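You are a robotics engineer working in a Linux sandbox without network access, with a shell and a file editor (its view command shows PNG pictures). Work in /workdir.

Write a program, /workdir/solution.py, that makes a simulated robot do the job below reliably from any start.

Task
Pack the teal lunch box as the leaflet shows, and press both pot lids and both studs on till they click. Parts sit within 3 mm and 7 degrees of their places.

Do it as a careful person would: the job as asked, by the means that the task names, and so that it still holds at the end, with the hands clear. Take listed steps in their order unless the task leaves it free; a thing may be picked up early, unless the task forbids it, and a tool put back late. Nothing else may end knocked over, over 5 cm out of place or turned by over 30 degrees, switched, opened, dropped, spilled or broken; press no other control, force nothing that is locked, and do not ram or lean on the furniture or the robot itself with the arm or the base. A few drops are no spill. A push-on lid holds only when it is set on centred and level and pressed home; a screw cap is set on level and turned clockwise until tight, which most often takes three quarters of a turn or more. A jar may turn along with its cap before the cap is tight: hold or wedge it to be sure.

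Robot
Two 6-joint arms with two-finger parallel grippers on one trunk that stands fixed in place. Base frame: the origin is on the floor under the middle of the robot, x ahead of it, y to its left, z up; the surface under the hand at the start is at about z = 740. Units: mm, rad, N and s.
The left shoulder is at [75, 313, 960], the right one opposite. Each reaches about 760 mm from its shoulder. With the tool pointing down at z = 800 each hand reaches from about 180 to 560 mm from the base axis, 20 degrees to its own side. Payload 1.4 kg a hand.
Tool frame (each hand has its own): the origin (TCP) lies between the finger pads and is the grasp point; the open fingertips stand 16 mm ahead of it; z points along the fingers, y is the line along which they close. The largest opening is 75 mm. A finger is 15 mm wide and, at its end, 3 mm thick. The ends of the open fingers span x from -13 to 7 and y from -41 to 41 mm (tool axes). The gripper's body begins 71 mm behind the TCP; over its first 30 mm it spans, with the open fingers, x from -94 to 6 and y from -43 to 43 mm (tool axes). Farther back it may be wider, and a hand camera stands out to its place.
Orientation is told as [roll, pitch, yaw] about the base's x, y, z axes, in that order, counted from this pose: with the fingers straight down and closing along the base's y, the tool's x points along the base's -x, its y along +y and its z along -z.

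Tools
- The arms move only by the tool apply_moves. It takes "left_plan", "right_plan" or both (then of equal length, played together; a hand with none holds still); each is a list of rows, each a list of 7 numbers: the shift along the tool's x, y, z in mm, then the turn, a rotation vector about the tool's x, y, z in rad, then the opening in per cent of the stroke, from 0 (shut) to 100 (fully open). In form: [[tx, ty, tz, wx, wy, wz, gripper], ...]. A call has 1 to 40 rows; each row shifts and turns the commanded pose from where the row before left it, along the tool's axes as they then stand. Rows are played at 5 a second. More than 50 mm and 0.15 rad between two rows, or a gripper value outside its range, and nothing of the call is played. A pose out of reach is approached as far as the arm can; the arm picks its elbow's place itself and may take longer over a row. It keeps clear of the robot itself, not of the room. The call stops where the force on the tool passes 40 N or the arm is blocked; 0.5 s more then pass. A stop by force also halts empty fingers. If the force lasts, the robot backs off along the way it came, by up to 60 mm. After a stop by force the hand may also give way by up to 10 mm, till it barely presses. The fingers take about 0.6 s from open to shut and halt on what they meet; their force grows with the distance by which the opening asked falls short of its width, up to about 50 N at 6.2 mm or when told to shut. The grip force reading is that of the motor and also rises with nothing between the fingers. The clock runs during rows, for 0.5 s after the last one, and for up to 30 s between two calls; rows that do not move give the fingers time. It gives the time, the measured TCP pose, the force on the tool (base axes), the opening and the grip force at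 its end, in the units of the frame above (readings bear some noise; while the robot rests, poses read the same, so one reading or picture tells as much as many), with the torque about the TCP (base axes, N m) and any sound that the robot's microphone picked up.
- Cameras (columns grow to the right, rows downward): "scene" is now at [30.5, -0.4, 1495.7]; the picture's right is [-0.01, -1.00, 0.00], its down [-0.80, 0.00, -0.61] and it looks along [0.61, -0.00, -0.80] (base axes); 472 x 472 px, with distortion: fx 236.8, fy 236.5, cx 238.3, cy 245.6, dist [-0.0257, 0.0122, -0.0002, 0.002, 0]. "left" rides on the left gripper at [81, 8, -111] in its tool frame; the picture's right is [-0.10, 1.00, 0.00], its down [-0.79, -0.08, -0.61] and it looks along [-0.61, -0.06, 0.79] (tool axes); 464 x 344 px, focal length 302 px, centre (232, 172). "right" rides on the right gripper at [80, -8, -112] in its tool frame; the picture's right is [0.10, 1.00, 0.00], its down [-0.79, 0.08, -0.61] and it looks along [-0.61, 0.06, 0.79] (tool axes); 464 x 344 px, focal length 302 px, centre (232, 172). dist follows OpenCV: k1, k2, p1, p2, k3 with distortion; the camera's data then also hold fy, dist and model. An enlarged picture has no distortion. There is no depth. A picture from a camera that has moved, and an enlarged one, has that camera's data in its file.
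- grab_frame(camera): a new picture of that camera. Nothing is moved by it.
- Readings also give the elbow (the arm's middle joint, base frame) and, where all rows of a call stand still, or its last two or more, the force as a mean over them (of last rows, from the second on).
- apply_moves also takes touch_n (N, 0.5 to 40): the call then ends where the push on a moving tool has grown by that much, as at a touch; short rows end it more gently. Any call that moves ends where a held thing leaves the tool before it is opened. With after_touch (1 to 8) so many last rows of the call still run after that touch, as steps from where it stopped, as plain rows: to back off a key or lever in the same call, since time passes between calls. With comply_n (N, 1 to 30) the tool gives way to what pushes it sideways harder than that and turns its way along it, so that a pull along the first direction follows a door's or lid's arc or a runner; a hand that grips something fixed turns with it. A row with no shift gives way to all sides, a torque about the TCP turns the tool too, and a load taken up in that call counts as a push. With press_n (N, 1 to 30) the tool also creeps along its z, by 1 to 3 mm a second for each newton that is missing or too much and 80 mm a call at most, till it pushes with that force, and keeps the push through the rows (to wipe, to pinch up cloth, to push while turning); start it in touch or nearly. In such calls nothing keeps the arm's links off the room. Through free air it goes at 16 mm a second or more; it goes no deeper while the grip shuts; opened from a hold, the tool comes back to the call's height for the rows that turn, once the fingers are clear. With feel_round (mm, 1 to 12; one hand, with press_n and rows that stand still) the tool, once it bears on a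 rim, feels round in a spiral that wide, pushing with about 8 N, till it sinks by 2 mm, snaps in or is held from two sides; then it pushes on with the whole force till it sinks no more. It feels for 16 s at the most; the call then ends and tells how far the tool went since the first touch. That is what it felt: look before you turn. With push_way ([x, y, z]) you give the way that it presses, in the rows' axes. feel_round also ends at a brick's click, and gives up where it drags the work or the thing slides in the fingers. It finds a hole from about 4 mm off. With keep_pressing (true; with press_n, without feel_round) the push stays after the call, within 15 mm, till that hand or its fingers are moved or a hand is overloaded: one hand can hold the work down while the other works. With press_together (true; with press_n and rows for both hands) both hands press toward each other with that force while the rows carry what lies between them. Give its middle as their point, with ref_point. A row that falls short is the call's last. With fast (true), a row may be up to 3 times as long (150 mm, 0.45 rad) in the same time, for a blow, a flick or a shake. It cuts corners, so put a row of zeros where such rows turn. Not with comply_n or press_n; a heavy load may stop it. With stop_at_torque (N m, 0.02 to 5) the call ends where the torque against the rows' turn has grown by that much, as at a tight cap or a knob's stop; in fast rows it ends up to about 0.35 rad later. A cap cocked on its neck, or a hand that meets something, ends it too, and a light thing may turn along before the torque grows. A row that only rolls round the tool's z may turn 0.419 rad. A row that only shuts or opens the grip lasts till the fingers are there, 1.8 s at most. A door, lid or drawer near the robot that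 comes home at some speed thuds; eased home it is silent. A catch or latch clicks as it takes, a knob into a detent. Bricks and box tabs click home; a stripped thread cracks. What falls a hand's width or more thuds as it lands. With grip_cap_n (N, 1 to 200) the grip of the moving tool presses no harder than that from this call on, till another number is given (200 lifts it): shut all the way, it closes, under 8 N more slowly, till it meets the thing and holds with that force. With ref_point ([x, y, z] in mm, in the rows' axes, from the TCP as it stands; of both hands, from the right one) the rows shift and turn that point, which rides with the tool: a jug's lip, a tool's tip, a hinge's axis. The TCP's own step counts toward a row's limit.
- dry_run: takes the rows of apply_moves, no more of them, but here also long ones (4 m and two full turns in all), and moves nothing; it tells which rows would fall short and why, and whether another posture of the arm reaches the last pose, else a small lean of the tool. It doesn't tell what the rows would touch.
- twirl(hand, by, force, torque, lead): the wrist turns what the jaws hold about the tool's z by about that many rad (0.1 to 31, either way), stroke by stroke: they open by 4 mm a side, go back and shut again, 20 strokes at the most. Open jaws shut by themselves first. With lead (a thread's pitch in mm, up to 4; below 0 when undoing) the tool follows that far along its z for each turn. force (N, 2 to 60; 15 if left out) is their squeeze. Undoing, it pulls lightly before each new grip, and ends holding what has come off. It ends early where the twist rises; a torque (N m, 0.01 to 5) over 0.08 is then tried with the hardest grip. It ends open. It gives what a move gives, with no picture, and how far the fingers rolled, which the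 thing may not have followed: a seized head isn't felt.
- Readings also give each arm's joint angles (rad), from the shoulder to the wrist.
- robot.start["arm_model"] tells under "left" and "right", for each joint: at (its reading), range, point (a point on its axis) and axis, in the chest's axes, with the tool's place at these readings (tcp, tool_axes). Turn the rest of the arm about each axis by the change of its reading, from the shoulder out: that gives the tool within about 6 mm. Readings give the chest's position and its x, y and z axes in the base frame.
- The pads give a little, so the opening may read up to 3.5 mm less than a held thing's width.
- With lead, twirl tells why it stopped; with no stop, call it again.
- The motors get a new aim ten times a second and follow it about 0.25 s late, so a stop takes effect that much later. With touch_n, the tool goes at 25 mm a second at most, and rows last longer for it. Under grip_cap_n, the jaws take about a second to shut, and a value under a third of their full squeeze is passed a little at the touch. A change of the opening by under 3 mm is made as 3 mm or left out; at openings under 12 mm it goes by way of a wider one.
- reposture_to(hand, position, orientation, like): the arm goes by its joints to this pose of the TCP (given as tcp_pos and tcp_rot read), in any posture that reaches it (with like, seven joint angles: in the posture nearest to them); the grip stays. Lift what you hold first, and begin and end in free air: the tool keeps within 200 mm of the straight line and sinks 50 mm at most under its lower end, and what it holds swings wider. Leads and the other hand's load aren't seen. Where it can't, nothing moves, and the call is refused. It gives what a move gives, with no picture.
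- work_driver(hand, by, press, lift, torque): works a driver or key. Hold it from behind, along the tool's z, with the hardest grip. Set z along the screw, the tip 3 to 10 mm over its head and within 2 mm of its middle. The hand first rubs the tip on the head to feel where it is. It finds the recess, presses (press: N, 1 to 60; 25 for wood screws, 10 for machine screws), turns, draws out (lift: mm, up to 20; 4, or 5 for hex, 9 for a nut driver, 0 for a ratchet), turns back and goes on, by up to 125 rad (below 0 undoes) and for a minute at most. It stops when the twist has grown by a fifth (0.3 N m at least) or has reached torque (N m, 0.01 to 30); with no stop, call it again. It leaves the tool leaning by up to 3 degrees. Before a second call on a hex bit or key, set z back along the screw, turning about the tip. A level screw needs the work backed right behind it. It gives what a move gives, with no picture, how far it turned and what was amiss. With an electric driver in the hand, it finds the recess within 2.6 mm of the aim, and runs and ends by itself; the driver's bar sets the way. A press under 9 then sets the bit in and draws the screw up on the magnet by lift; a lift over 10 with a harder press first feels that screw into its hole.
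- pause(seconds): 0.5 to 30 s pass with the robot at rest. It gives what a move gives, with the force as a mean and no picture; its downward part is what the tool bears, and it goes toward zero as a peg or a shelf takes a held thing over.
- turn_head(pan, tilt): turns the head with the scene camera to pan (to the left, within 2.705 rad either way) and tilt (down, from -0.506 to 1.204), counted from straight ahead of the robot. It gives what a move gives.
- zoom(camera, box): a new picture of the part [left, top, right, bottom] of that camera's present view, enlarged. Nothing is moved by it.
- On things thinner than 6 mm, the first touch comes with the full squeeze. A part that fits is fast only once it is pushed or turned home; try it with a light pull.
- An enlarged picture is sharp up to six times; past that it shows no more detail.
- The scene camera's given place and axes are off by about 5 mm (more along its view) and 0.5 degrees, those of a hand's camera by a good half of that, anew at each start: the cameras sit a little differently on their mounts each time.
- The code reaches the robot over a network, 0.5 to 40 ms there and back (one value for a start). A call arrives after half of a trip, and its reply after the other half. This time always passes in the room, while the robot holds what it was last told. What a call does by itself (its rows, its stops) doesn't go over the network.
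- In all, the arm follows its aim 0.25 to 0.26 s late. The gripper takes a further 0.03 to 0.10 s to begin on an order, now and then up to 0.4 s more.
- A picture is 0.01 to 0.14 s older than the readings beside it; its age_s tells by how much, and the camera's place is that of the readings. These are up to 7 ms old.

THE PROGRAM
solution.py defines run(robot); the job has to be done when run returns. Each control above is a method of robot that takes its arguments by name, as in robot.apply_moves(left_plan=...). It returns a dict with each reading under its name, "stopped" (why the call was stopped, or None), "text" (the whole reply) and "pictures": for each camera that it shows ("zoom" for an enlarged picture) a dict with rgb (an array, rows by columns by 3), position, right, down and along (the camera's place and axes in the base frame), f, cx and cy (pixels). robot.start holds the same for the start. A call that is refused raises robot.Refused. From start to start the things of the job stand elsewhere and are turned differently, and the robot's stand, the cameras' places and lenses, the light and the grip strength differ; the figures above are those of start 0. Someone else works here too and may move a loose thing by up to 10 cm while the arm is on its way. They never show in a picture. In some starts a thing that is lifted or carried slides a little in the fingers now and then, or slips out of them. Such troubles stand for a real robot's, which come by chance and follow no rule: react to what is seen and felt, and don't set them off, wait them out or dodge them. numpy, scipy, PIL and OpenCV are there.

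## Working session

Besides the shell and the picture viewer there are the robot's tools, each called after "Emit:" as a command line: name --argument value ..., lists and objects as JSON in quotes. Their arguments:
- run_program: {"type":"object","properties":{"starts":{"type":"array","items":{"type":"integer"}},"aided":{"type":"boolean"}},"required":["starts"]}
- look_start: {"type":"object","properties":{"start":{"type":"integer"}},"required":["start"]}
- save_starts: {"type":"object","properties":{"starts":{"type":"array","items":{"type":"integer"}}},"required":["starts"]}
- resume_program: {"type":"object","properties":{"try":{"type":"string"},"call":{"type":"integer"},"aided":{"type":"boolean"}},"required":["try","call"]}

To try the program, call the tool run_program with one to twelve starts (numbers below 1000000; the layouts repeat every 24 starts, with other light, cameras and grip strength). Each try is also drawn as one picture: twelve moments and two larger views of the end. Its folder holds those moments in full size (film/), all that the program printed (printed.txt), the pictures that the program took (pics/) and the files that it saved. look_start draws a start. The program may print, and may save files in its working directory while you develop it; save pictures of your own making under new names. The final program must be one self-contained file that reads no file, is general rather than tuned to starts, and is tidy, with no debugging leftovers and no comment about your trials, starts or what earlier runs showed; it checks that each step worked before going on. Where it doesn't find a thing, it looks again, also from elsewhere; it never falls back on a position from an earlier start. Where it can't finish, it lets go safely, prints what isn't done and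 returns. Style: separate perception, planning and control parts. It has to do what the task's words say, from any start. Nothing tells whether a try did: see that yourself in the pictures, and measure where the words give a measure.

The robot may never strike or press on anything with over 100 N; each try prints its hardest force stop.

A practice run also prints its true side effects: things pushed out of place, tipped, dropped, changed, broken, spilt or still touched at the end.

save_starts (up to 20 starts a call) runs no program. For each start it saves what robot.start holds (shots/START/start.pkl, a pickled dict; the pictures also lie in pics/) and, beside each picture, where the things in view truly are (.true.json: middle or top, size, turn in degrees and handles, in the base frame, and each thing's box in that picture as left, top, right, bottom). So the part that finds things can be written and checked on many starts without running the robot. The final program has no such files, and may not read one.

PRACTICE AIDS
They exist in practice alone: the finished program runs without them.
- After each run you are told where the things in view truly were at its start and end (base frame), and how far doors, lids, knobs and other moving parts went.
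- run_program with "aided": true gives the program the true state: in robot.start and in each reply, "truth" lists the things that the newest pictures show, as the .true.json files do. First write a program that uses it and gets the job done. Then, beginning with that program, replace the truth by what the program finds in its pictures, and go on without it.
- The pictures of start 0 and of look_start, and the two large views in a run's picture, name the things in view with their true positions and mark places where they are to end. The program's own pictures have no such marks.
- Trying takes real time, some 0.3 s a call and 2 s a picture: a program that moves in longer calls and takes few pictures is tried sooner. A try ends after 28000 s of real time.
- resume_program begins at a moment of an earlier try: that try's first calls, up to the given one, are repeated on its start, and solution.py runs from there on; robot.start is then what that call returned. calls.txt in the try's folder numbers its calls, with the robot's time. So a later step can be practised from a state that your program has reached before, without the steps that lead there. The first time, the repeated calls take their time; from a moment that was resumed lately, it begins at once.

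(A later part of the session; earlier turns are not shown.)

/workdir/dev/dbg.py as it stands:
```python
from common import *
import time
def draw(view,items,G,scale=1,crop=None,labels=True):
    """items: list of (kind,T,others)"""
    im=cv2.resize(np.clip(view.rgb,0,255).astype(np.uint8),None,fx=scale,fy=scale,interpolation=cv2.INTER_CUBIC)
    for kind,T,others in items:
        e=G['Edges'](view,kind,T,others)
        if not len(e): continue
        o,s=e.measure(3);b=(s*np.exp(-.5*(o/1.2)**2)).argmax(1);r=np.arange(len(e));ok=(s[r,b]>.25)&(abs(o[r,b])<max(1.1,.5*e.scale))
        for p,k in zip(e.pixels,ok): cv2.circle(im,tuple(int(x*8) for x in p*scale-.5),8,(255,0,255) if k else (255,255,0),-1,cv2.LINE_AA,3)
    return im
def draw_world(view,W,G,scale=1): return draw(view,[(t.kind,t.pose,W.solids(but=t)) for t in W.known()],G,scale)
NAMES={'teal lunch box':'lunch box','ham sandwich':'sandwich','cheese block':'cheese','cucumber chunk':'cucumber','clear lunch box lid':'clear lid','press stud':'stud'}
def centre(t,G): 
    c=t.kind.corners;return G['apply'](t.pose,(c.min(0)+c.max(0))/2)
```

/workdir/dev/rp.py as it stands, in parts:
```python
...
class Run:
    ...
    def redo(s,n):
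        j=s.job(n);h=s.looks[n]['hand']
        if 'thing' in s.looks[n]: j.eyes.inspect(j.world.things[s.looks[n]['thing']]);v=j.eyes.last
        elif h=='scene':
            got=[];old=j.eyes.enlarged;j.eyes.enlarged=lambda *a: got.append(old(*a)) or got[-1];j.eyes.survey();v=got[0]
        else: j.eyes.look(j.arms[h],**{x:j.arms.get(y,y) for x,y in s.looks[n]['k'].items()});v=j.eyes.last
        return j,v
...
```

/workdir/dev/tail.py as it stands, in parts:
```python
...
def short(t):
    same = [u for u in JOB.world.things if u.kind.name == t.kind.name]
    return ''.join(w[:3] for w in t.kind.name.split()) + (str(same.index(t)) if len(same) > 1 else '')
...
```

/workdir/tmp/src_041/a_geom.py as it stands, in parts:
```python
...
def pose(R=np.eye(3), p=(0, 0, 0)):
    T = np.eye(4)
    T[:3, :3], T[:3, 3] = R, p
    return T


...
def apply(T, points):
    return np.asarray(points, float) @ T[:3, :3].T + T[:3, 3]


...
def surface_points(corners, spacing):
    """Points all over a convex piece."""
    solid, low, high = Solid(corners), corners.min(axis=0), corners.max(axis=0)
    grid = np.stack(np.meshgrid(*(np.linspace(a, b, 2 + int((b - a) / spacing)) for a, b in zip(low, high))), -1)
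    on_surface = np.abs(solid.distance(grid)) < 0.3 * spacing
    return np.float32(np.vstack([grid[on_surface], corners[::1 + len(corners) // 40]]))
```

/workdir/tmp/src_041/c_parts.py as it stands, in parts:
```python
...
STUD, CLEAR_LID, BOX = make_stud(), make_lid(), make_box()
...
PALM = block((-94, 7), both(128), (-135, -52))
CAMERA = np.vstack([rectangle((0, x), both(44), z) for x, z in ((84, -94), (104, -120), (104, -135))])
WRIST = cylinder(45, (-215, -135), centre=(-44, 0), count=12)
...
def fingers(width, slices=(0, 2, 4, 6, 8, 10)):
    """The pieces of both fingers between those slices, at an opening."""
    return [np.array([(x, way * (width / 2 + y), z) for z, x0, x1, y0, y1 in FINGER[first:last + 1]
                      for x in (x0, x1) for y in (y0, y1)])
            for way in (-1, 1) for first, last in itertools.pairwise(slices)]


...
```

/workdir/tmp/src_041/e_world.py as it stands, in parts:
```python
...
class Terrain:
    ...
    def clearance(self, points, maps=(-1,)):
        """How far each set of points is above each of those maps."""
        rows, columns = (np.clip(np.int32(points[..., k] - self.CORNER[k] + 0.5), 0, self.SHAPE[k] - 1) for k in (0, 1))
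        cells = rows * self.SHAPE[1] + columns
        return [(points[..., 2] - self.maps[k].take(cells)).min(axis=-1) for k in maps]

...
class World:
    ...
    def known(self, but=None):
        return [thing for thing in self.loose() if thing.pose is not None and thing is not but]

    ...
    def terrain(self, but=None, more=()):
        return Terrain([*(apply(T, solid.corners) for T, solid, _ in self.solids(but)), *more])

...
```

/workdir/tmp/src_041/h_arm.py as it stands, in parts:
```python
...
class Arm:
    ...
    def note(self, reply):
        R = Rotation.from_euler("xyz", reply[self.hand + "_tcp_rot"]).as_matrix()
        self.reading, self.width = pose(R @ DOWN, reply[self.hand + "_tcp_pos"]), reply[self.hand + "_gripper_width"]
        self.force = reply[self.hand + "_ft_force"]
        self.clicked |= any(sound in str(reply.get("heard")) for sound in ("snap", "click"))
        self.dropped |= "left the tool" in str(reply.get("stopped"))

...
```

Emit:
run_program --starts '[134,165,163,181,171,174]' --aided true

```text
start 134: the program ran to its end; ended at 781 s after 556 calls; force stops 0; side effects: none; picture: runs/043_start134/film.png
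truly, at the start (base frame, mm): teal lunch box middle [515.0, 12.0, 765.0], turned -90.0 degrees; ice pack middle [690.0, 380.0, 765.0], turned 85.0 degrees; divider middle [546.0, 215.0, 775.0], turned -90.0 degrees; divider middle [581.0, 215.0, 775.0], turned -90.0 degrees; divider middle [616.0, 215.0, 775.0], turned -90.0 degrees; ham sandwich middle [263.0, 62.0, 763.0], turned -173.0 degrees; ham sandwich middle [418.0, 389.0, 773.0], turned 108.0 degrees; cheese block middle [540.0, 510.0, 762.0], turned -81.0 degrees; flapjack middle [458.0, 207.0, 771.0], turned -90.0 degrees; cucumber chunk middle [361.0, 177.0, 762.0], turned 19.0 degrees; red pot middle [560.0, 404.0, 771.0], turned 148.0 degrees; yellow pot middle [542.0, 293.0, 771.0], turned -90.0 degrees; clear lunch box lid middle [566.0, -303.0, 778.0], turned -90.0 degrees; red pot lid middle [452.0, -188.0, 756.0], turned -90.0 degrees; yellow pot lid middle [444.0, -300.0, 756.0], turned -90.0 degrees; press stud middle [325.0, -484.0, 750.0], turned -85.0 degrees
truly, at the end (base frame, mm): teal lunch box middle [516.0, 14.0, 765.0], turned -90.0 degrees; ice pack middle [515.0, 46.0, 769.0], turned 0.0 degrees; divider middle [516.0, 89.0, 769.0], turned -90.0 degrees; divider middle [492.0, 5.0, 769.0], turned -90.0 degrees; divider middle [540.0, 5.0, 769.0], turned -90.0 degrees; ham sandwich middle [479.0, 88.0, 767.0], turned 180.0 degrees; ham sandwich middle [552.0, 89.0, 767.0], turned 0.0 degrees; cheese block middle [468.0, 5.0, 766.0], turned -90.0 degrees; flapjack middle [564.0, 4.0, 765.0], turned -90.0 degrees; cucumber chunk middle [514.0, 4.0, 766.0], turned -40.0 degrees; red pot middle [481.0, -60.0, 765.0], turned 16.0 degrees; yellow pot middle [551.0, -60.0, 765.0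], turned 148.0 degrees; clear lunch box lid middle [516.0, 14.0, 802.0], turned -90.0 degrees; red pot lid middle [481.0, -60.0, 783.0], turned -72.0 degrees; yellow pot lid middle [551.0, -60.0, 783.0], turned -48.0 degrees; press stud middle [516.0, -108.0, 788.0], turned -180.0 degrees
Trying again: the lunch box is not where it was

start 165: the program ran to its end; ended at 701 s after 552 calls; force stops 0; side effects: none; picture: runs/043_start165/film.png
truly, at the start (base frame, mm): teal lunch box middle [510.0, 12.0, 765.0], turned -91.0 degrees; ice pack middle [644.0, 468.0, 775.0], turned -47.0 degrees; divider middle [546.0, 215.0, 775.0], turned -90.0 degrees; divider middle [581.0, 215.0, 775.0], turned -90.0 degrees; divider middle [616.0, 215.0, 775.0], turned -90.0 degrees; ham sandwich middle [273.0, 210.0, 763.0], turned -3.0 degrees; ham sandwich middle [360.0, 153.0, 763.0], turned 114.0 degrees; cheese block middle [292.0, 309.0, 762.0], turned 110.0 degrees; flapjack middle [458.0, 207.0, 771.0], turned -90.0 degrees; cucumber chunk middle [684.0, 280.0, 757.0], turned 95.0 degrees; red pot middle [402.0, 447.0, 768.0], turned 103.0 degrees; yellow pot middle [542.0, 293.0, 771.0], turned -90.0 degrees; clear lunch box lid middle [567.0, -305.0, 778.0], turned -90.0 degrees; red pot lid middle [452.0, -190.0, 756.0], turned -90.0 degrees; yellow pot lid middle [429.0, -331.0, 756.0], turned -81.0 degrees; press stud middle [483.0, -477.0, 750.0], turned 4.0 degrees
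truly, at the end (base frame, mm): teal lunch box middle [510.0, 13.0, 765.0], turned -91.0 degrees; ice pack middle [511.0, 45.0, 769.0], turned -1.0 degrees; divider middle [512.0, 88.0, 769.0], turned -91.0 degrees; divider middle [535.0, 3.0, 769.0], turned -91.0 degrees; divider middle [487.0, 4.0, 769.0], turned -91.0 degrees; ham sandwich middle [475.0, 88.0, 767.0], turned -1.0 degrees; ham sandwich middle [548.0, 88.0, 767.0], turned 179.0 degrees; cheese block middle [462.0, 3.0, 766.0], turned 89.0 degrees; flapjack middle [559.0, 3.0, 765.0], turned -90.0 degrees; cucumber chunk middle [510.0, 4.0, 766.0], turned 42.0 degrees; red pot middle [475.0, -61.0, 765.0], turned -79.0 degrees; yellow pot middle [545.0, -62.0, 765.0], turned -53.0 degrees; clear lunch box lid middle [510.0, 14.0, 802.0], turned -91.0 degrees; red pot lid middle [475.0, -61.0, 783.0], turned 108.0 degrees; yellow pot lid middle [545.0, -62.0, 783.0], turned -170.0 degrees; press stud middle [509.0, -109.0, 788.0], turned 149.0 degrees

start 163: the program ran to its end; ended at 646 s after 525 calls; force stops 1, the hardest at 40 N; side effects: none; picture: runs/043_start163/film.png
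truly, at the start (base frame, mm): teal lunch box middle [474.0, 3.0, 765.0], turned -90.0 degrees; ice pack middle [503.0, 421.0, 775.0], turned 94.0 degrees; divider middle [496.0, 215.0, 775.0], turned -90.0 degrees; divider middle [531.0, 215.0, 775.0], turned -90.0 degrees; divider middle [566.0, 215.0, 775.0], turned -90.0 degrees; ham sandwich middle [389.0, 496.0, 770.0], turned -38.0 degrees; ham sandwich middle [305.0, 250.0, 763.0], turned -112.0 degrees; cheese block middle [622.0, 456.0, 766.0], turned -64.0 degrees; flapjack middle [408.0, 207.0, 771.0], turned -90.0 degrees; cucumber chunk middle [623.0, 270.0, 762.0], turned 82.0 degrees; red pot middle [338.0, 150.0, 761.0], turned -24.0 degrees; yellow pot middle [492.0, 293.0, 771.0], turned -90.0 degrees; clear lunch box lid middle [516.0, -303.0, 778.0], turned -90.0 degrees; red pot lid middle [402.0, -188.0, 756.0], turned -90.0 degrees; yellow pot lid middle [237.0, -298.0, 746.0], turned -120.0 degrees; press stud middle [255.0, -221.0, 750.0], turned 139.0 degrees
truly, at the end (base frame, mm): teal lunch box middle [474.0, 5.0, 765.0], turned -90.0 degrees; ice pack middle [475.0, 37.0, 769.0], turned 0.0 degrees; divider middle [475.0, 80.0, 769.0], turned -91.0 degrees; divider middle [499.0, -4.0, 769.0], turned -90.0 degrees; divider middle [451.0, -3.0, 769.0], turned -90.0 degrees; ham sandwich middle [439.0, 80.0, 767.0], turned 180.0 degrees; ham sandwich middle [513.0, 81.0, 767.0], turned -90.0 degrees; cheese block middle [425.0, -3.0, 766.0], turned -91.0 degrees; flapjack middle [524.0, -5.0, 765.0], turned -90.0 degrees; cucumber chunk middle [474.0, -4.0, 766.0], turned 83.0 degrees; red pot middle [438.0, -69.0, 765.0], turned -129.0 degrees; yellow pot middle [509.0, -69.0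, 765.0], turned -40.0 degrees; clear lunch box lid middle [475.0, 5.0, 802.0], turned -91.0 degrees; red pot lid middle [438.0, -69.0, 783.0], turned 77.0 degrees; yellow pot lid middle [509.0, -69.0, 783.0], turned 78.0 degrees; press stud middle [475.0, 127.0, 788.0], turned 127.0 degrees
Trying again: the right arm was stopped: stopped in row 3 (right hand): the force on the tool passed its limit at 40 N (the readings are from after the stop); the commanded pose is now the measured one

start 181: the program ran to its end; ended at 673 s after 542 calls; force stops 0; side effects: none; picture: runs/043_start181/film.png
truly, at the start (base frame, mm): teal lunch box middle [462.0, 57.0, 765.0], turned -92.0 degrees; ice pack middle [461.0, 513.0, 775.0], turned -120.0 degrees; divider middle [496.0, 265.0, 775.0], turned -90.0 degrees; divider middle [531.0, 265.0, 775.0], turned -90.0 degrees; divider middle [566.0, 265.0, 775.0], turned -90.0 degrees; ham sandwich middle [217.0, 398.0, 763.0], turned -5.0 degrees; ham sandwich middle [266.0, 211.0, 763.0], turned -169.0 degrees; cheese block middle [318.0, 127.0, 762.0], turned -31.0 degrees; flapjack middle [408.0, 257.0, 771.0], turned -90.0 degrees; cucumber chunk middle [640.0, 394.0, 762.0], turned 116.0 degrees; red pot middle [346.0, 560.0, 761.0], turned -168.0 degrees; yellow pot middle [492.0, 343.0, 771.0], turned -90.0 degrees; clear lunch box lid middle [516.0, -253.0, 778.0], turned -90.0 degrees; red pot lid middle [402.0, -138.0, 756.0], turned -90.0 degrees; yellow pot lid middle [211.0, -138.0, 746.0], turned 20.0 degrees; press stud middle [294.0, -156.0, 750.0], turned -172.0 degrees
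truly, at the end (base frame, mm): teal lunch box middle [462.0, 58.0, 765.0], turned -92.0 degrees; ice pack middle [462.0, 91.0, 769.0], turned 178.0 degrees; divider middle [464.0, 132.0, 769.0], turned -92.0 degrees; divider middle [485.0, 48.0, 769.0], turned -92.0 degrees; divider middle [437.0, 50.0, 769.0], turned -92.0 degrees; ham sandwich middle [427.0, 134.0, 767.0], turned -2.0 degrees; ham sandwich middle [501.0, 131.0, 767.0], turned -92.0 degrees; cheese block middle [414.0, 51.0, 766.0], turned -92.0 degrees; flapjack middle [510.0, 47.0, 765.0], turned -92.0 degrees; cucumber chunk middle [460.0, 48.0, 766.0], turned 125.0 degrees; red pot middle [425.0, -15.0, 765.0], turned 119.0 degrees; yellow pot middle [494.0, -17.0, 765.0], turned -54.0 degrees; clear lunch box lid middle [462.0, 59.0, 802.0], turned -92.0 degrees; red pot lid middle [425.0, -15.0, 783.0], turned 120.0 degrees; yellow pot lid middle [494.0, -17.0, 783.0], turned -104.0 degrees; press stud middle [466.0, 180.0, 788.0], turned -144.0 degrees
Trying again: the cheese is not where it was

start 171: the program ran to its end; ended at 561 s after 455 calls; force stops 0; side effects: none; picture: runs/043_start171/film.png
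truly, at the start (base frame, mm): teal lunch box middle [455.0, -44.0, 765.0], turned -91.0 degrees; ice pack middle [568.0, 337.0, 775.0], turned -90.0 degrees; divider middle [496.0, 165.0, 775.0], turned -90.0 degrees; divider middle [531.0, 165.0, 775.0], turned -90.0 degrees; divider middle [566.0, 165.0, 775.0], turned -90.0 degrees; ham sandwich middle [635.0, 247.0, 763.0], turned -102.0 degrees; ham sandwich middle [336.0, 176.0, 768.0], turned 75.0 degrees; cheese block middle [328.0, 258.0, 762.0], turned -109.0 degrees; flapjack middle [408.0, 157.0, 771.0], turned -90.0 degrees; cucumber chunk middle [631.0, 421.0, 762.0], turned -75.0 degrees; red pot middle [464.0, 459.0, 765.0], turned 125.0 degrees; yellow pot middle [492.0, 243.0, 771.0], turned -90.0 degrees; clear lunch box lid middle [519.0, -355.0, 778.0], turned -89.0 degrees; red pot lid middle [403.0, -242.0, 756.0], turned -89.0 degrees; yellow pot lid middle [369.0, -346.0, 756.0], turned -69.0 degrees; press stud middle [307.0, -183.0, 750.0], turned -132.0 degrees
truly, at the end (base frame, mm): teal lunch box middle [456.0, -40.0, 765.0], turned -91.0 degrees; ice pack middle [457.0, -8.0, 769.0], turned 179.0 degrees; divider middle [457.0, 34.0, 769.0], turned -91.0 degrees; divider middle [432.0, -50.0, 769.0], turned -91.0 degrees; divider middle [480.0, -51.0, 769.0], turned -91.0 degrees; ham sandwich middle [420.0, 34.0, 767.0], turned -91.0 degrees; ham sandwich middle [495.0, 34.0, 767.0], turned 179.0 degrees; cheese block middle [408.0, -48.0, 766.0], turned -91.0 degrees; flapjack middle [503.0, -51.0, 765.0], turned -91.0 degrees; cucumber chunk middle [455.0, -49.0, 766.0], turned -94.0 degrees; red pot middle [419.0, -114.0, 765.0], turned -18.0 degrees; yellow pot middle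 [490.0, -115.0, 765.0], turned 129.0 degrees; clear lunch box lid middle [456.0, -41.0, 802.0], turned -91.0 degrees; red pot lid middle [419.0, -114.0, 783.0], turned -38.0 degrees; yellow pot lid middle [490.0, -115.0, 783.0], turned -30.0 degrees; press stud middle [458.0, 82.0, 788.0], turned -178.0 degrees

start 174: the program ran to its end; ended at 719 s after 557 calls; force stops 0; side effects: none; picture: runs/043_start174/film.png
truly, at the start (base frame, mm): teal lunch box middle [470.0, 63.0, 765.0], turned -86.0 degrees; ice pack middle [635.0, 452.0, 765.0], turned -84.0 degrees; divider middle [496.0, 265.0, 775.0], turned -90.0 degrees; divider middle [531.0, 265.0, 775.0], turned -90.0 degrees; divider middle [566.0, 265.0, 775.0], turned -90.0 degrees; ham sandwich middle [252.0, 435.0, 763.0], turned 55.0 degrees; ham sandwich middle [302.0, 252.0, 763.0], turned 98.0 degrees; cheese block middle [224.0, 308.0, 762.0], turned -31.0 degrees; flapjack middle [408.0, 257.0, 771.0], turned -90.0 degrees; cucumber chunk middle [422.0, 409.0, 772.0], turned -47.0 degrees; red pot middle [422.0, 521.0, 771.0], turned 167.0 degrees; yellow pot middle [492.0, 343.0, 771.0], turned -90.0 degrees; clear lunch box lid middle [516.0, -253.0, 778.0], turned -90.0 degrees; red pot lid middle [402.0, -138.0, 756.0], turned -90.0 degrees; yellow pot lid middle [212.0, -276.0, 746.0], turned -82.0 degrees; press stud middle [397.0, -226.0, 760.0], turned 145.0 degrees
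truly, at the end (base frame, mm): teal lunch box middle [471.0, 64.0, 765.0], turned -86.0 degrees; ice pack middle [468.0, 97.0, 769.0], turned -176.0 degrees; divider middle [495.0, 57.0, 769.0], turned -86.0 degrees; divider middle [448.0, 54.0, 769.0], turned -86.0 degrees; divider middle [465.0, 138.0, 769.0], turned -86.0 degrees; ham sandwich middle [430.0, 136.0, 767.0], turned 93.0 degrees; ham sandwich middle [502.0, 140.0, 767.0], turned 93.0 degrees; cheese block middle [422.0, 52.0, 766.0], turned -86.0 degrees; flapjack middle [519.0, 58.0, 765.0], turned -86.0 degrees; cucumber chunk middle [471.0, 56.0, 766.0], turned 32.0 degrees; red pot middle [441.0, -13.0, 765.0], turned -69.0 degrees; yellow pot middle [510.0, -7.0, 765.0], turned -58.0 degrees; clear lunch box lid middle [471.0, 63.0, 802.0], turned -86.0 degrees; red pot lid middle [441.0, -13.0, 783.0], turned -100.0 degrees; yellow pot lid middle [510.0, -7.0, 783.0], turned -156.0 degrees; press stud middle [463.0, 186.0, 788.0], turned 125.0 degrees
Trying again: the left arm was stopped: stopped in row 6 (left hand): the held thing left the tool; the commanded pose is now the measured one
```

```bash
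cd /workdir; ls runs/043_start163; for r in 163 134 181 174; do echo "--- $r"; grep -n "TROUBLE" -B9 -A9 runs/043_start$r/trace.txt | cut -c1-250; done
```

```text
calls.txt
film
film.png
log.pkl
pics
printed.txt
solution.py
trace.txt
--- 163
216-   press -4>-0.9(0.1,-2.3)F7 -8>-1.8(-0.1,-2.2)F13
217-   #445 549.9s {} w 19.4 g 37.4 F [-3.4, 2.0, 16.8]  heard: snap -12>-3.4(-0.4,-2.0)F17 0>-0.4(0.4,-2.5)F-2 -> True
218-  inspect#450 cam0.0/0.0 lunbox:51 stu0:88d2 ERR[ 0.1  0.1 -0. ] tilt 0/0
219-  sits True [ 0.   0.1  0.1 -0.1 -0.1 -0. ]
220-== 15 stud @450 t=557.2
221-  take stu1 right at [ 354. -425.  751.] w20 lean45 skew0/0 cost2.3 
222-  look#452 r cam1.6/0.7 lidboa:59d3 stu1:86
223-   search [('stu1', array([ 354., -425.,  750.]))]
224-   #455 566.1s {} w 41.8 g 0.0 F [-2.8, 0.2, 2.6] STOP stopped in row 3 (right hand): the force on the tool passed its limit at 40 N (the readings are from after the stop); the commanded pose is now the measured one 
225:  TROUBLE the right arm was stopped: stopped in row 3 (right hand): the force on the tool passed its limit at 40 N (the readings are from after the stop); the commanded pose is now the measured one
226-  survey#459 cam0.0/0.0 lunbox:55 fooboa:90 lidboa:96d5 stu1:88
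227-   lost: [] 1.9s
228-== 15 stud @466 t=570.8
229-  take stu1 right at [ 354. -425.  750.] w20 lean37 skew0/0 cost4.2 
230-  look#468 r cam0.5/0.1 lidboa:47n80 stu1:87
231-   search [('stu1', array([ 354., -426.,  750.]))]
232-   #472 580.4s {'grip_cap_n': 40.0} w 19.2 g 36.9 F [0.0, -0.2, 1.1]  
233-  look#476 r held[True 89 [-2.5  0.  -1.2 -0.   0.1 -0. ]] cam0.3/0.1 lidboa:74 ERR[-119.9 -549.5   -6.4] tilt 1/0
234-  look#478 r held[True 85 [-0.  -0.  -0.  -0.1 -0.  -0. ]] cam1.5/0.6 lunbox:49n279 lidboa:88 (1.1s) ERR[   1.4 -247.8   45.8] tilt 0/0
--- 134
231-  inspect#483 cam0.0/0.0 lunbox:50n726 clelid:83d2 fooboa:61 stu1:92 ERR[ 0.1 -0.2  0.2] tilt 0/0
232-  sits True [ 0.2 -0.1 -0.   0.4  0.1  0.1]
233-== 14 stud @483 t=687.2
234-  take stu1 left at [384. -73. 750.] w20 lean0 skew0/0 cost1.0 
235-  look#485 l cam0.7/0.3 lunbox:0n32 lidboa:91d3 stu1:86
236-   search [('stu1', array([385., -73., 750.]))]
237-   #490 701.1s {'grip_cap_n': 40.0} w 19.3 g 36.5 F [-0.2, -0.6, 2.8]  
238-  look#494 l held[True 88 [ 0.5 -0.1  0.6  0.2 -0.  -0. ]] cam0.1/0.1 lunbox:27n69 lidboa:90 ERR[ 63.2 408.3  16.9] tilt 1/0
239-  look#496 l held[True 80 [ 0.  -0.   0.2 -0.  -0.   0. ]] cam1.1/0.2 lunbox:25n280 fooboa:71 (1.2s) ERR[188.4 621.7  86.8] tilt 0/0
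240:  TROUBLE the lunch box is not where it was
241-  look#498 l held[True 80 [-0.  -0.   0.1 -0.  -0.   0. ]] cam0.4/0.1 lunbox:26n283 fooboa:71 (1.1s) ERR[186.9 622.4  86.3] tilt 0/0
242-  survey#501 cam0.1/0.0 lunbox:57 fooboa:89 lidboa:98 stu0:93
243-   lost: [] 1.5s
244-  RECOVERED stu1 held 
245-== 14 stud @508 t=719.1
246-  look#510 l held[True 83 [-0.   0.   0.1 -0.  -0.   0. ]] cam0.1/0.0 lunbox:29n266 fooboa:68 (1.1s) ERR[190.1 619.1  90.2] tilt 0/0
247-  look#513 l held[True 83 [-0.  -0.   0.1  0.  -0.  -0. ]] cam0.1/0.0 lunbox:23n341 fooboa:70 (1.6s) ERR[190.6 618.8  56.7] tilt 0/0
248-   insert 8>8.4(1.0,-0.2)F2 4>3.2(-0.3,-0.1)F2 0>-0.5(0.0,0.8)F0 -2>-2.2(0.1,0.1)F2 -> True
249-   press -4>-1.9(-0.3,-0.4)F8 -8>-2.6(-0.2,-0.1)F9 -12>-3.4(-0.4,-0.3)F14
--- 181
94-  inspect#202 cam0.0/0.0 lunbox:73 lidboa:93 che:4n63 fooboa:71 san0:67 ERR[ 0.6 -0.4  0.2] tilt 0/0
95-  sits False [-1.9  1.5  0.1  0.1  0.4 -0.4]
96-== 5 sandwich @202 t=254.5
97-  take san0 left at [430. 136. 767.] w52 lean15 skew0/0 cost2.9 
98-  look#204 l cam0.9/0.3 lunbox:62 fooboa:55 san0:84 fla:68
99-   search [('san0', array([429., 136., 767.]))]
100-   #207 262.1s {'grip_cap_n': 3.5} w 47.6 g 1.8 F [4.1, -0.7, 0.2]  
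101-  look#211 l held[True 78 [-0.  -0.1 -1.2  0.2  0.5 -0. ]] cam0.3/0.2 lunbox:78 fooboa:44n81 fla:52 lidboa:60 ERR[ 0.6 -0.7 -0.3] tilt 1/0
102-  look#213 l held[True 79 [ 0.1  0.  -0.4  0.1  0.1  0. ]] cam0.3/0.3 lunbox:71 che:4n74 ERR[ 0.5 -1.  -0.2] tilt 1/0
103:  TROUBLE the cheese is not where it was
104-  look#215 l held[True 80 [ 0.1 -0.  -0.1  0.   0.   0. ]] cam0.3/0.0 lunbox:72 che:3n74 ERR[ 0.4 -0.3  0.1] tilt 1/0
105-  survey#218 cam0.0/0.0 lunbox:77 fooboa:84d2 lidboa:65 clelid:89 redpot:88 yelpot:80 redpotlid:95 yelpotlid:95 fla:80 cuc:81 che:7n64 stu0:86 stu1:86
106-   search [('che', array([350., 174., 762.]))]
107-   lost: [] 0.8s
108-  RECOVERED san0 held 
109-== 5 sandwich @225 t=275.9
110-  look#227 l held[True 79 [ 0.2  0.   0.2 -0.1  0.   0. ]] cam0.4/0.1 lunbox:75 che:91 ERR[ 0.  -0.8 -0.3] tilt 0/0
111-  look#230 l held[True 79 [ 0.   0.   0.1 -0.   0.   0. ]] cam0.2/0.0 lunbox:67 che:90 ERR[ 0.6 -1.8  0.4] tilt 0/0
112-   place
--- 174
98-  inspect#215 cam0.0/0.0 lunbox:76 fooboa:67 san1:64 ERR[0.5 0.  0.1] tilt 1/0
99-  sits False [-0.8  1.9  0.   0.5 -0.1  0.3]
100-== 5 sandwich @215 t=257.6
101-  take san1 left at [426. 140. 767.] w52 lean1 skew0/0 cost3.8 
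102-  look#217 l cam0.1/0.3 lunbox:68 fooboa:64 san1:72 fla:68
103-   search [('san1', array([426., 140., 768.]))]
104-   #220 268.4s {'grip_cap_n': 3.5} w 46.6 g 1.7 F [-3.1, 0.8, 0.5]  
105-  look#224 l held[True 70 [-0.5 -0.1 -0.4  0.1  0.4 -0. ]] cam0.2/0.1 lunbox:80 fooboa:41n67 fla:58 ERR[-0.3  0.6  0.4] tilt 0/0
106-   #225 273.6s {} w 32.0 g 0.0 F [-1.0, 0.4, 1.2] STOP stopped in row 6 (left hand): the held thing left the tool; the commanded pose is now the measured one 
107:  TROUBLE the left arm was stopped: stopped in row 6 (left hand): the held thing left the tool; the commanded pose is now the measured one
108-  survey#229 cam0.0/0.0 lunbox:73 fooboa:88d3 lidboa:78d2 clelid:86 redpot:81 yelpot:79 redpotlid:91 yelpotlid:95 fla:78 cuc:66 che:96 stu0:87 stu1:84
109-   search [('san1', array([425., 141., 767.]))]
110-   lost: [] 19.4s
111-  RECOVERED san1 [425. 141. 767.] 6 ERR[ 0.7  0.  -2.8] tilt 6/90 
112-== 5 sandwich @236 t=278.4
113-  take san1 left at [425. 141. 767.] w52 lean6 skew0/0 cost4.1 
114-  look#238 l cam0.5/0.1 lunbox:62 fooboa:65d2 san1:40n194 fla:68
115-   search [('san1', array([423., 140., 771.]))]
116-== 5 sandwich @238 t=301.3
```

```bash
cd /workdir; cat src/h_arm.py
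```

```text
# ----------------------------------------------------------------------------------------------
# Control: one arm
# ----------------------------------------------------------------------------------------------

class Trouble(Exception):
    """A step went otherwise than planned."""


class Arm:
    """Moves one tool to true poses."""

    STILL = np.zeros(6)

    def __init__(self, robot, hand):
        self.robot, self.hand, self.load, self.opening = robot, hand, None, STROKE
        self.clicked = self.dropped = False  # since the fingers were shut
        self.note(robot.start)
        self.aim, self.doubt = self.reading, 1.0  # the commanded pose, and its variance over that of the arm's lag
        self.given_eye = inverse(self.reading) @ given_pose(robot.start["pictures"][hand])
        self.mount = ArmMount(hand, self.given_eye)
        side = 1 if hand == "left" else -1
        self.park = shift(190, 520 * side, 1020) @ spin(EZ, 35 * side) @ pose(DOWN)

    def note(self, reply):
        R = Rotation.from_euler("xyz", reply[self.hand + "_tcp_rot"]).as_matrix()
        self.reading, self.width = pose(R @ DOWN, reply[self.hand + "_tcp_pos"]), reply[self.hand + "_gripper_width"]
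        self.force = reply[self.hand + "_ft_force"]
        self.clicked |= any(sound in str(reply.get("heard")) for sound in ("snap", "click"))
        self.dropped |= "left the tool" in str(reply.get("stopped"))

    @property
    def pose(self):
        return self.mount.tool(self.mount.kinematics.joints(self.reading))

    @property
    def gape(self):
        """How far the fingers are apart; the pads give a little on what they hold."""
        return self.width + (self.load is not None)

    def play(self, steps, free=False, **options):
        """Run steps of the tool at the present opening. In free air, the readings tell where the aim lies."""
        for first in range(0, len(steps), 40):
            rows = [[*map(float, step), float(100 * self.opening / STROKE)] for step in steps[first:first + 40]]
            try:
                reply = self.robot.apply_moves(**{self.hand + "_plan": rows}, **options)
            except self.robot.Refused as refusal:
                raise Trouble(f"a move was refused: {refusal}") from refusal
            self.note(reply)
            for row in rows:
                self.aim = self.aim @ nudged(np.eye(4), np.array(row[:6]))
            if reply["stopped"] or gap(self.aim, self.reading)[0] > (15 if free else 70):
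                self.aim, self.doubt = self.reading, 9.0
            elif free:
                gain = self.doubt / (self.doubt + 1)
                self.aim, self.doubt = between(self.aim, self.reading, gain), gain + 0.15
            if reply["stopped"] and not options:
                raise Trouble(f"the {self.hand} arm was stopped: {reply['stopped']}")
            if "out of reach" in reply["text"]:
                self.aim, self.doubt = self.reading, 9.0
                raise Trouble(f"the {self.hand} arm does not reach there")
        return reply

    def move(self, *stretches, stride=45.0, rest=0, free=True):
        """Pass through stretches of poses, each in even rows of at most stride mm."""
        path = [self.aim]
        for stretch in stretches:
            poses = path[-1:] + [self.mount.reading(T) for T in stretch]
            lengths = [max(gap(A, B)[0] / stride, gap(A, B)[1] / 7.5) + 1e-6 for A, B in itertools.pairwise(poses)]
            run = np.r_[0, np.cumsum(lengths)]
            if run[-1] > 0.05 or stretch is stretches[-1]:
                marks = np.linspace(0, run[-1], 1 + int(np.ceil(run[-1])))[1:]
                for index in np.interp(marks, run, np.arange(len(poses))):
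                    before = min(int(index), len(poses) - 2)
                    path.append(between(poses[before], poses[before + 1], index - before))
        steps = [difference(inverse(A) @ B, np.eye(4)) for A, B in itertools.pairwise(path)]
        return self.play(steps + [self.STILL] * rest, free)

    def lowest(self, T):
        """The points of the load, or else of the pads, that are lowest with the tool at T."""
        if self.load is None:
            return np.array([(x, y * self.gape, PINCH) for x in (-10, 10) for y in (-0.5, 0.5)])
        points = apply(self.load.grip, self.load.kind.corners)
        heights = apply(T, points)[:, 2]
        return points[heights < heights.min() + 4]

    def lag(self, T):
        """Where the lowest points are, from where T has them."""
        points = self.lowest(T)
        return apply(self.pose, points) - apply(T, points)

    def miss(self, T, height_counts=0.5):
        return np.linalg.norm(self.lag(T) * (1, 1, height_counts), axis=1).max()

    def height(self, T):
        return self.lag(T)[:, 2].mean()

    def settle(self, T, tolerance, stride=25.0):
        """Go straight to a pose, and correct until the readings are within the tolerance."""
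        for _ in range(4):
            if self.miss(T) < tolerance:
                break
            self.move([T], stride=stride)

    def hop(self, T, free=True):
        """Come down on a near pose from above: the joints stick on a short way, and after they have borne a push."""
        self.move([raised(T, 9)], [T], stride=8, free=free)

    def lower(self, T, level, entry):
        """Go down from a level over T, in short steps about the entry. Tells whether the load got well in."""
        while level > -1 and self.height(T) < level + (5.5 if self.force[2] > 3 else 9):
            step = min(11 if level < entry - 10 and self.height(T) < level + 3 else 4, level + 2)
            level -= step
            self.move([raised(T, level)], stride=step / 1.9, free=False)
        return self.height(T) < max(3.5, 0.37 * entry)

    def open(self, opening):
        """Open the fingers; where walls halt them, give way again, lest they stay wedged there."""
        self.opening = min(opening, STROKE)
        self.play([self.STILL])
        if self.width < self.opening - 0.8:
            self.opening = min(self.opening - 3.1, self.width - 0.3)
            self.play([self.STILL])

    def shut(self, squeeze):
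        self.opening, self.clicked, self.dropped = 0.0, False, False
        self.play([self.STILL], grip_cap_n=squeeze)
        self.play([self.STILL])

    def press(self, T):
        """Bear down below T, harder step by step, till something clicks; then ease off. Tells whether it clicked."""
        with contextlib.suppress(Trouble):  # a stop by force ends the push
            for depth in (*range(4, 24, 4), *range(26, 60, 6)):
                if not self.clicked and self.force[2] < 30:
                    self.move([raised(T, -depth)], stride=2 + depth // 24, free=False)
        self.move([raised(T, max(self.height(T), 0) + 0.5)], stride=8, free=False)
        return self.clicked
```

```bash
cd /workdir/dev; export OMP_NUM_THREADS=1; python3 - <<'E'
from rp import *
R=Run('043_start163')
for n in range(451,458):
    c=R.calls[n];print(n,c['call'],c.get('right_tcp_pos'),c.get('right_tcp_rot'),c.get('right_ft_force'),c.get('right_ft_torque'),c.get('right_gripper_width'),np.round(c['kw'].get('right_plan',[[0]])[0],2),len(c['kw'].get('right_plan',[])))
j,v=R.redo(452);a=j.arms['right'];t=[t for t in j.world.known() if t.kind is STUD][0];print(t.pose[:3,3],[(short(b),b.pose[:3,3],b.pose[:3,0]) for b in j.world.boards])
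for n in (454,455):
    a.note(R.calls[n]);T=a.pose;print(n,T[:3,3],T[:3,0],T[:3,1],T[:3,2]);ter=j.world.terrain(but=t)
    for name,p in (('fingers',np.vstack([surface_points(x,3) for x in fingers(a.width)])),('palm',surface_points(PALM,5)),('cam',surface_points(CAMERA,5)),('wrist',surface_points(WRIST,5))):
        P=apply(T,p);print(name,np.round(ter.clearance(P,(0,1,2)),1),P[P[:,2].argmin()])
E
python3 rp.py 043_start163 452 468 s=2 c=2 >/dev/null; python3 - <<'E'
import cv2;im=cv2.imread('/workdir/tmp/a.png');cv2.imwrite('/workdir/tmp/a.png',cv2.resize(im,None,fx=.7,fy=.7,interpolation=cv2.INTER_AREA))
E
```

```text
451 apply_moves [345.7, -418.1, 796.3] [-0.026, -0.785, 0.054] [1.7, -0.6, 0.6] [-0.01, 0.06, -0.03] 75.0 [  1.3  -3.2  -2.4   0.   -0.    0.  100. ] 12
452 grab_frame None None None None None [0] 0
453 apply_moves [346.5, -415.8, 789.6] [-0.021, -0.771, 0.037] [-0.4, 0.6, 2.0] [0.02, 0.05, 0.03] 42.0 [ 4.5  0.6  4.8  0.   0.   0.  56. ] 1
454 apply_moves [347.0, -416.7, 787.8] [-0.018, -0.768, 0.031] [-1.8, 0.9, 1.4] [0.01, 0.03, 0.0] 42.0 [ 0.1 -0.8  0.6  0.   0.   0.  56. ] 1
455 apply_moves [348.5, -417.6, 753.1] [-0.016, -0.77, 0.026] [-2.8, 0.2, 2.6] [-0.11, -0.02, -0.05] 41.8 [ 8.5  0.1  8.4  0.   0.   0.  56. ] 3
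456 apply_moves [348.5, -417.6, 753.1] [-0.016, -0.77, 0.026] [-2.8, 0.5, 2.7] [-0.11, 0.03, -0.04] 41.8 [0] 0
457 apply_moves [350.8, -416.8, 792.0] [-0.018, -0.771, 0.03] [0.5, -1.4, -3.0] [-0.04, -0.07, 0.01] 42.0 [-9.4 -0.3 -9.2  0.  -0.  -0.  56. ] 3
[ 353.5 -425.4  750.3] [('fooboa', array([481.8, 321.2, 740. ]), array([-0., -1., -0.])), ('lidboa', array([ 487.8, -309.6,  740.1]), array([-0.,  1.,  0.]))]
454 [ 346.5 -423.6  791.3] [-0.7  0.  -0.7] [0. 1. 0.] [ 0.7 -0.  -0.7]
fingers [35.5 35.5 35.5] [ 353.  -446.2  775.5]
palm [83.1 83.1 83.1] [ 303.8 -486.9  823.1]
cam [58.2 58.2 58.2] [ 213.4 -443.4  798.2]
wrist [146.3 146.3 146.3] [ 250.5 -424.6  886.3]
455 [ 349.  -424.9  757.6] [-0.7  0.  -0.7] [0. 1. 0.] [ 0.7 -0.  -0.7]
fingers [1.9 1.9 1.9] [ 355.5 -447.5  741.9]
palm [49.2 49.2 49.2] [ 306.  -488.1  789.2]
cam [24. 24. 24.] [ 215.9 -444.3  764. ]
wrist [112.2 112.2 112.2] [ 252.6 -425.6  852.2]
```

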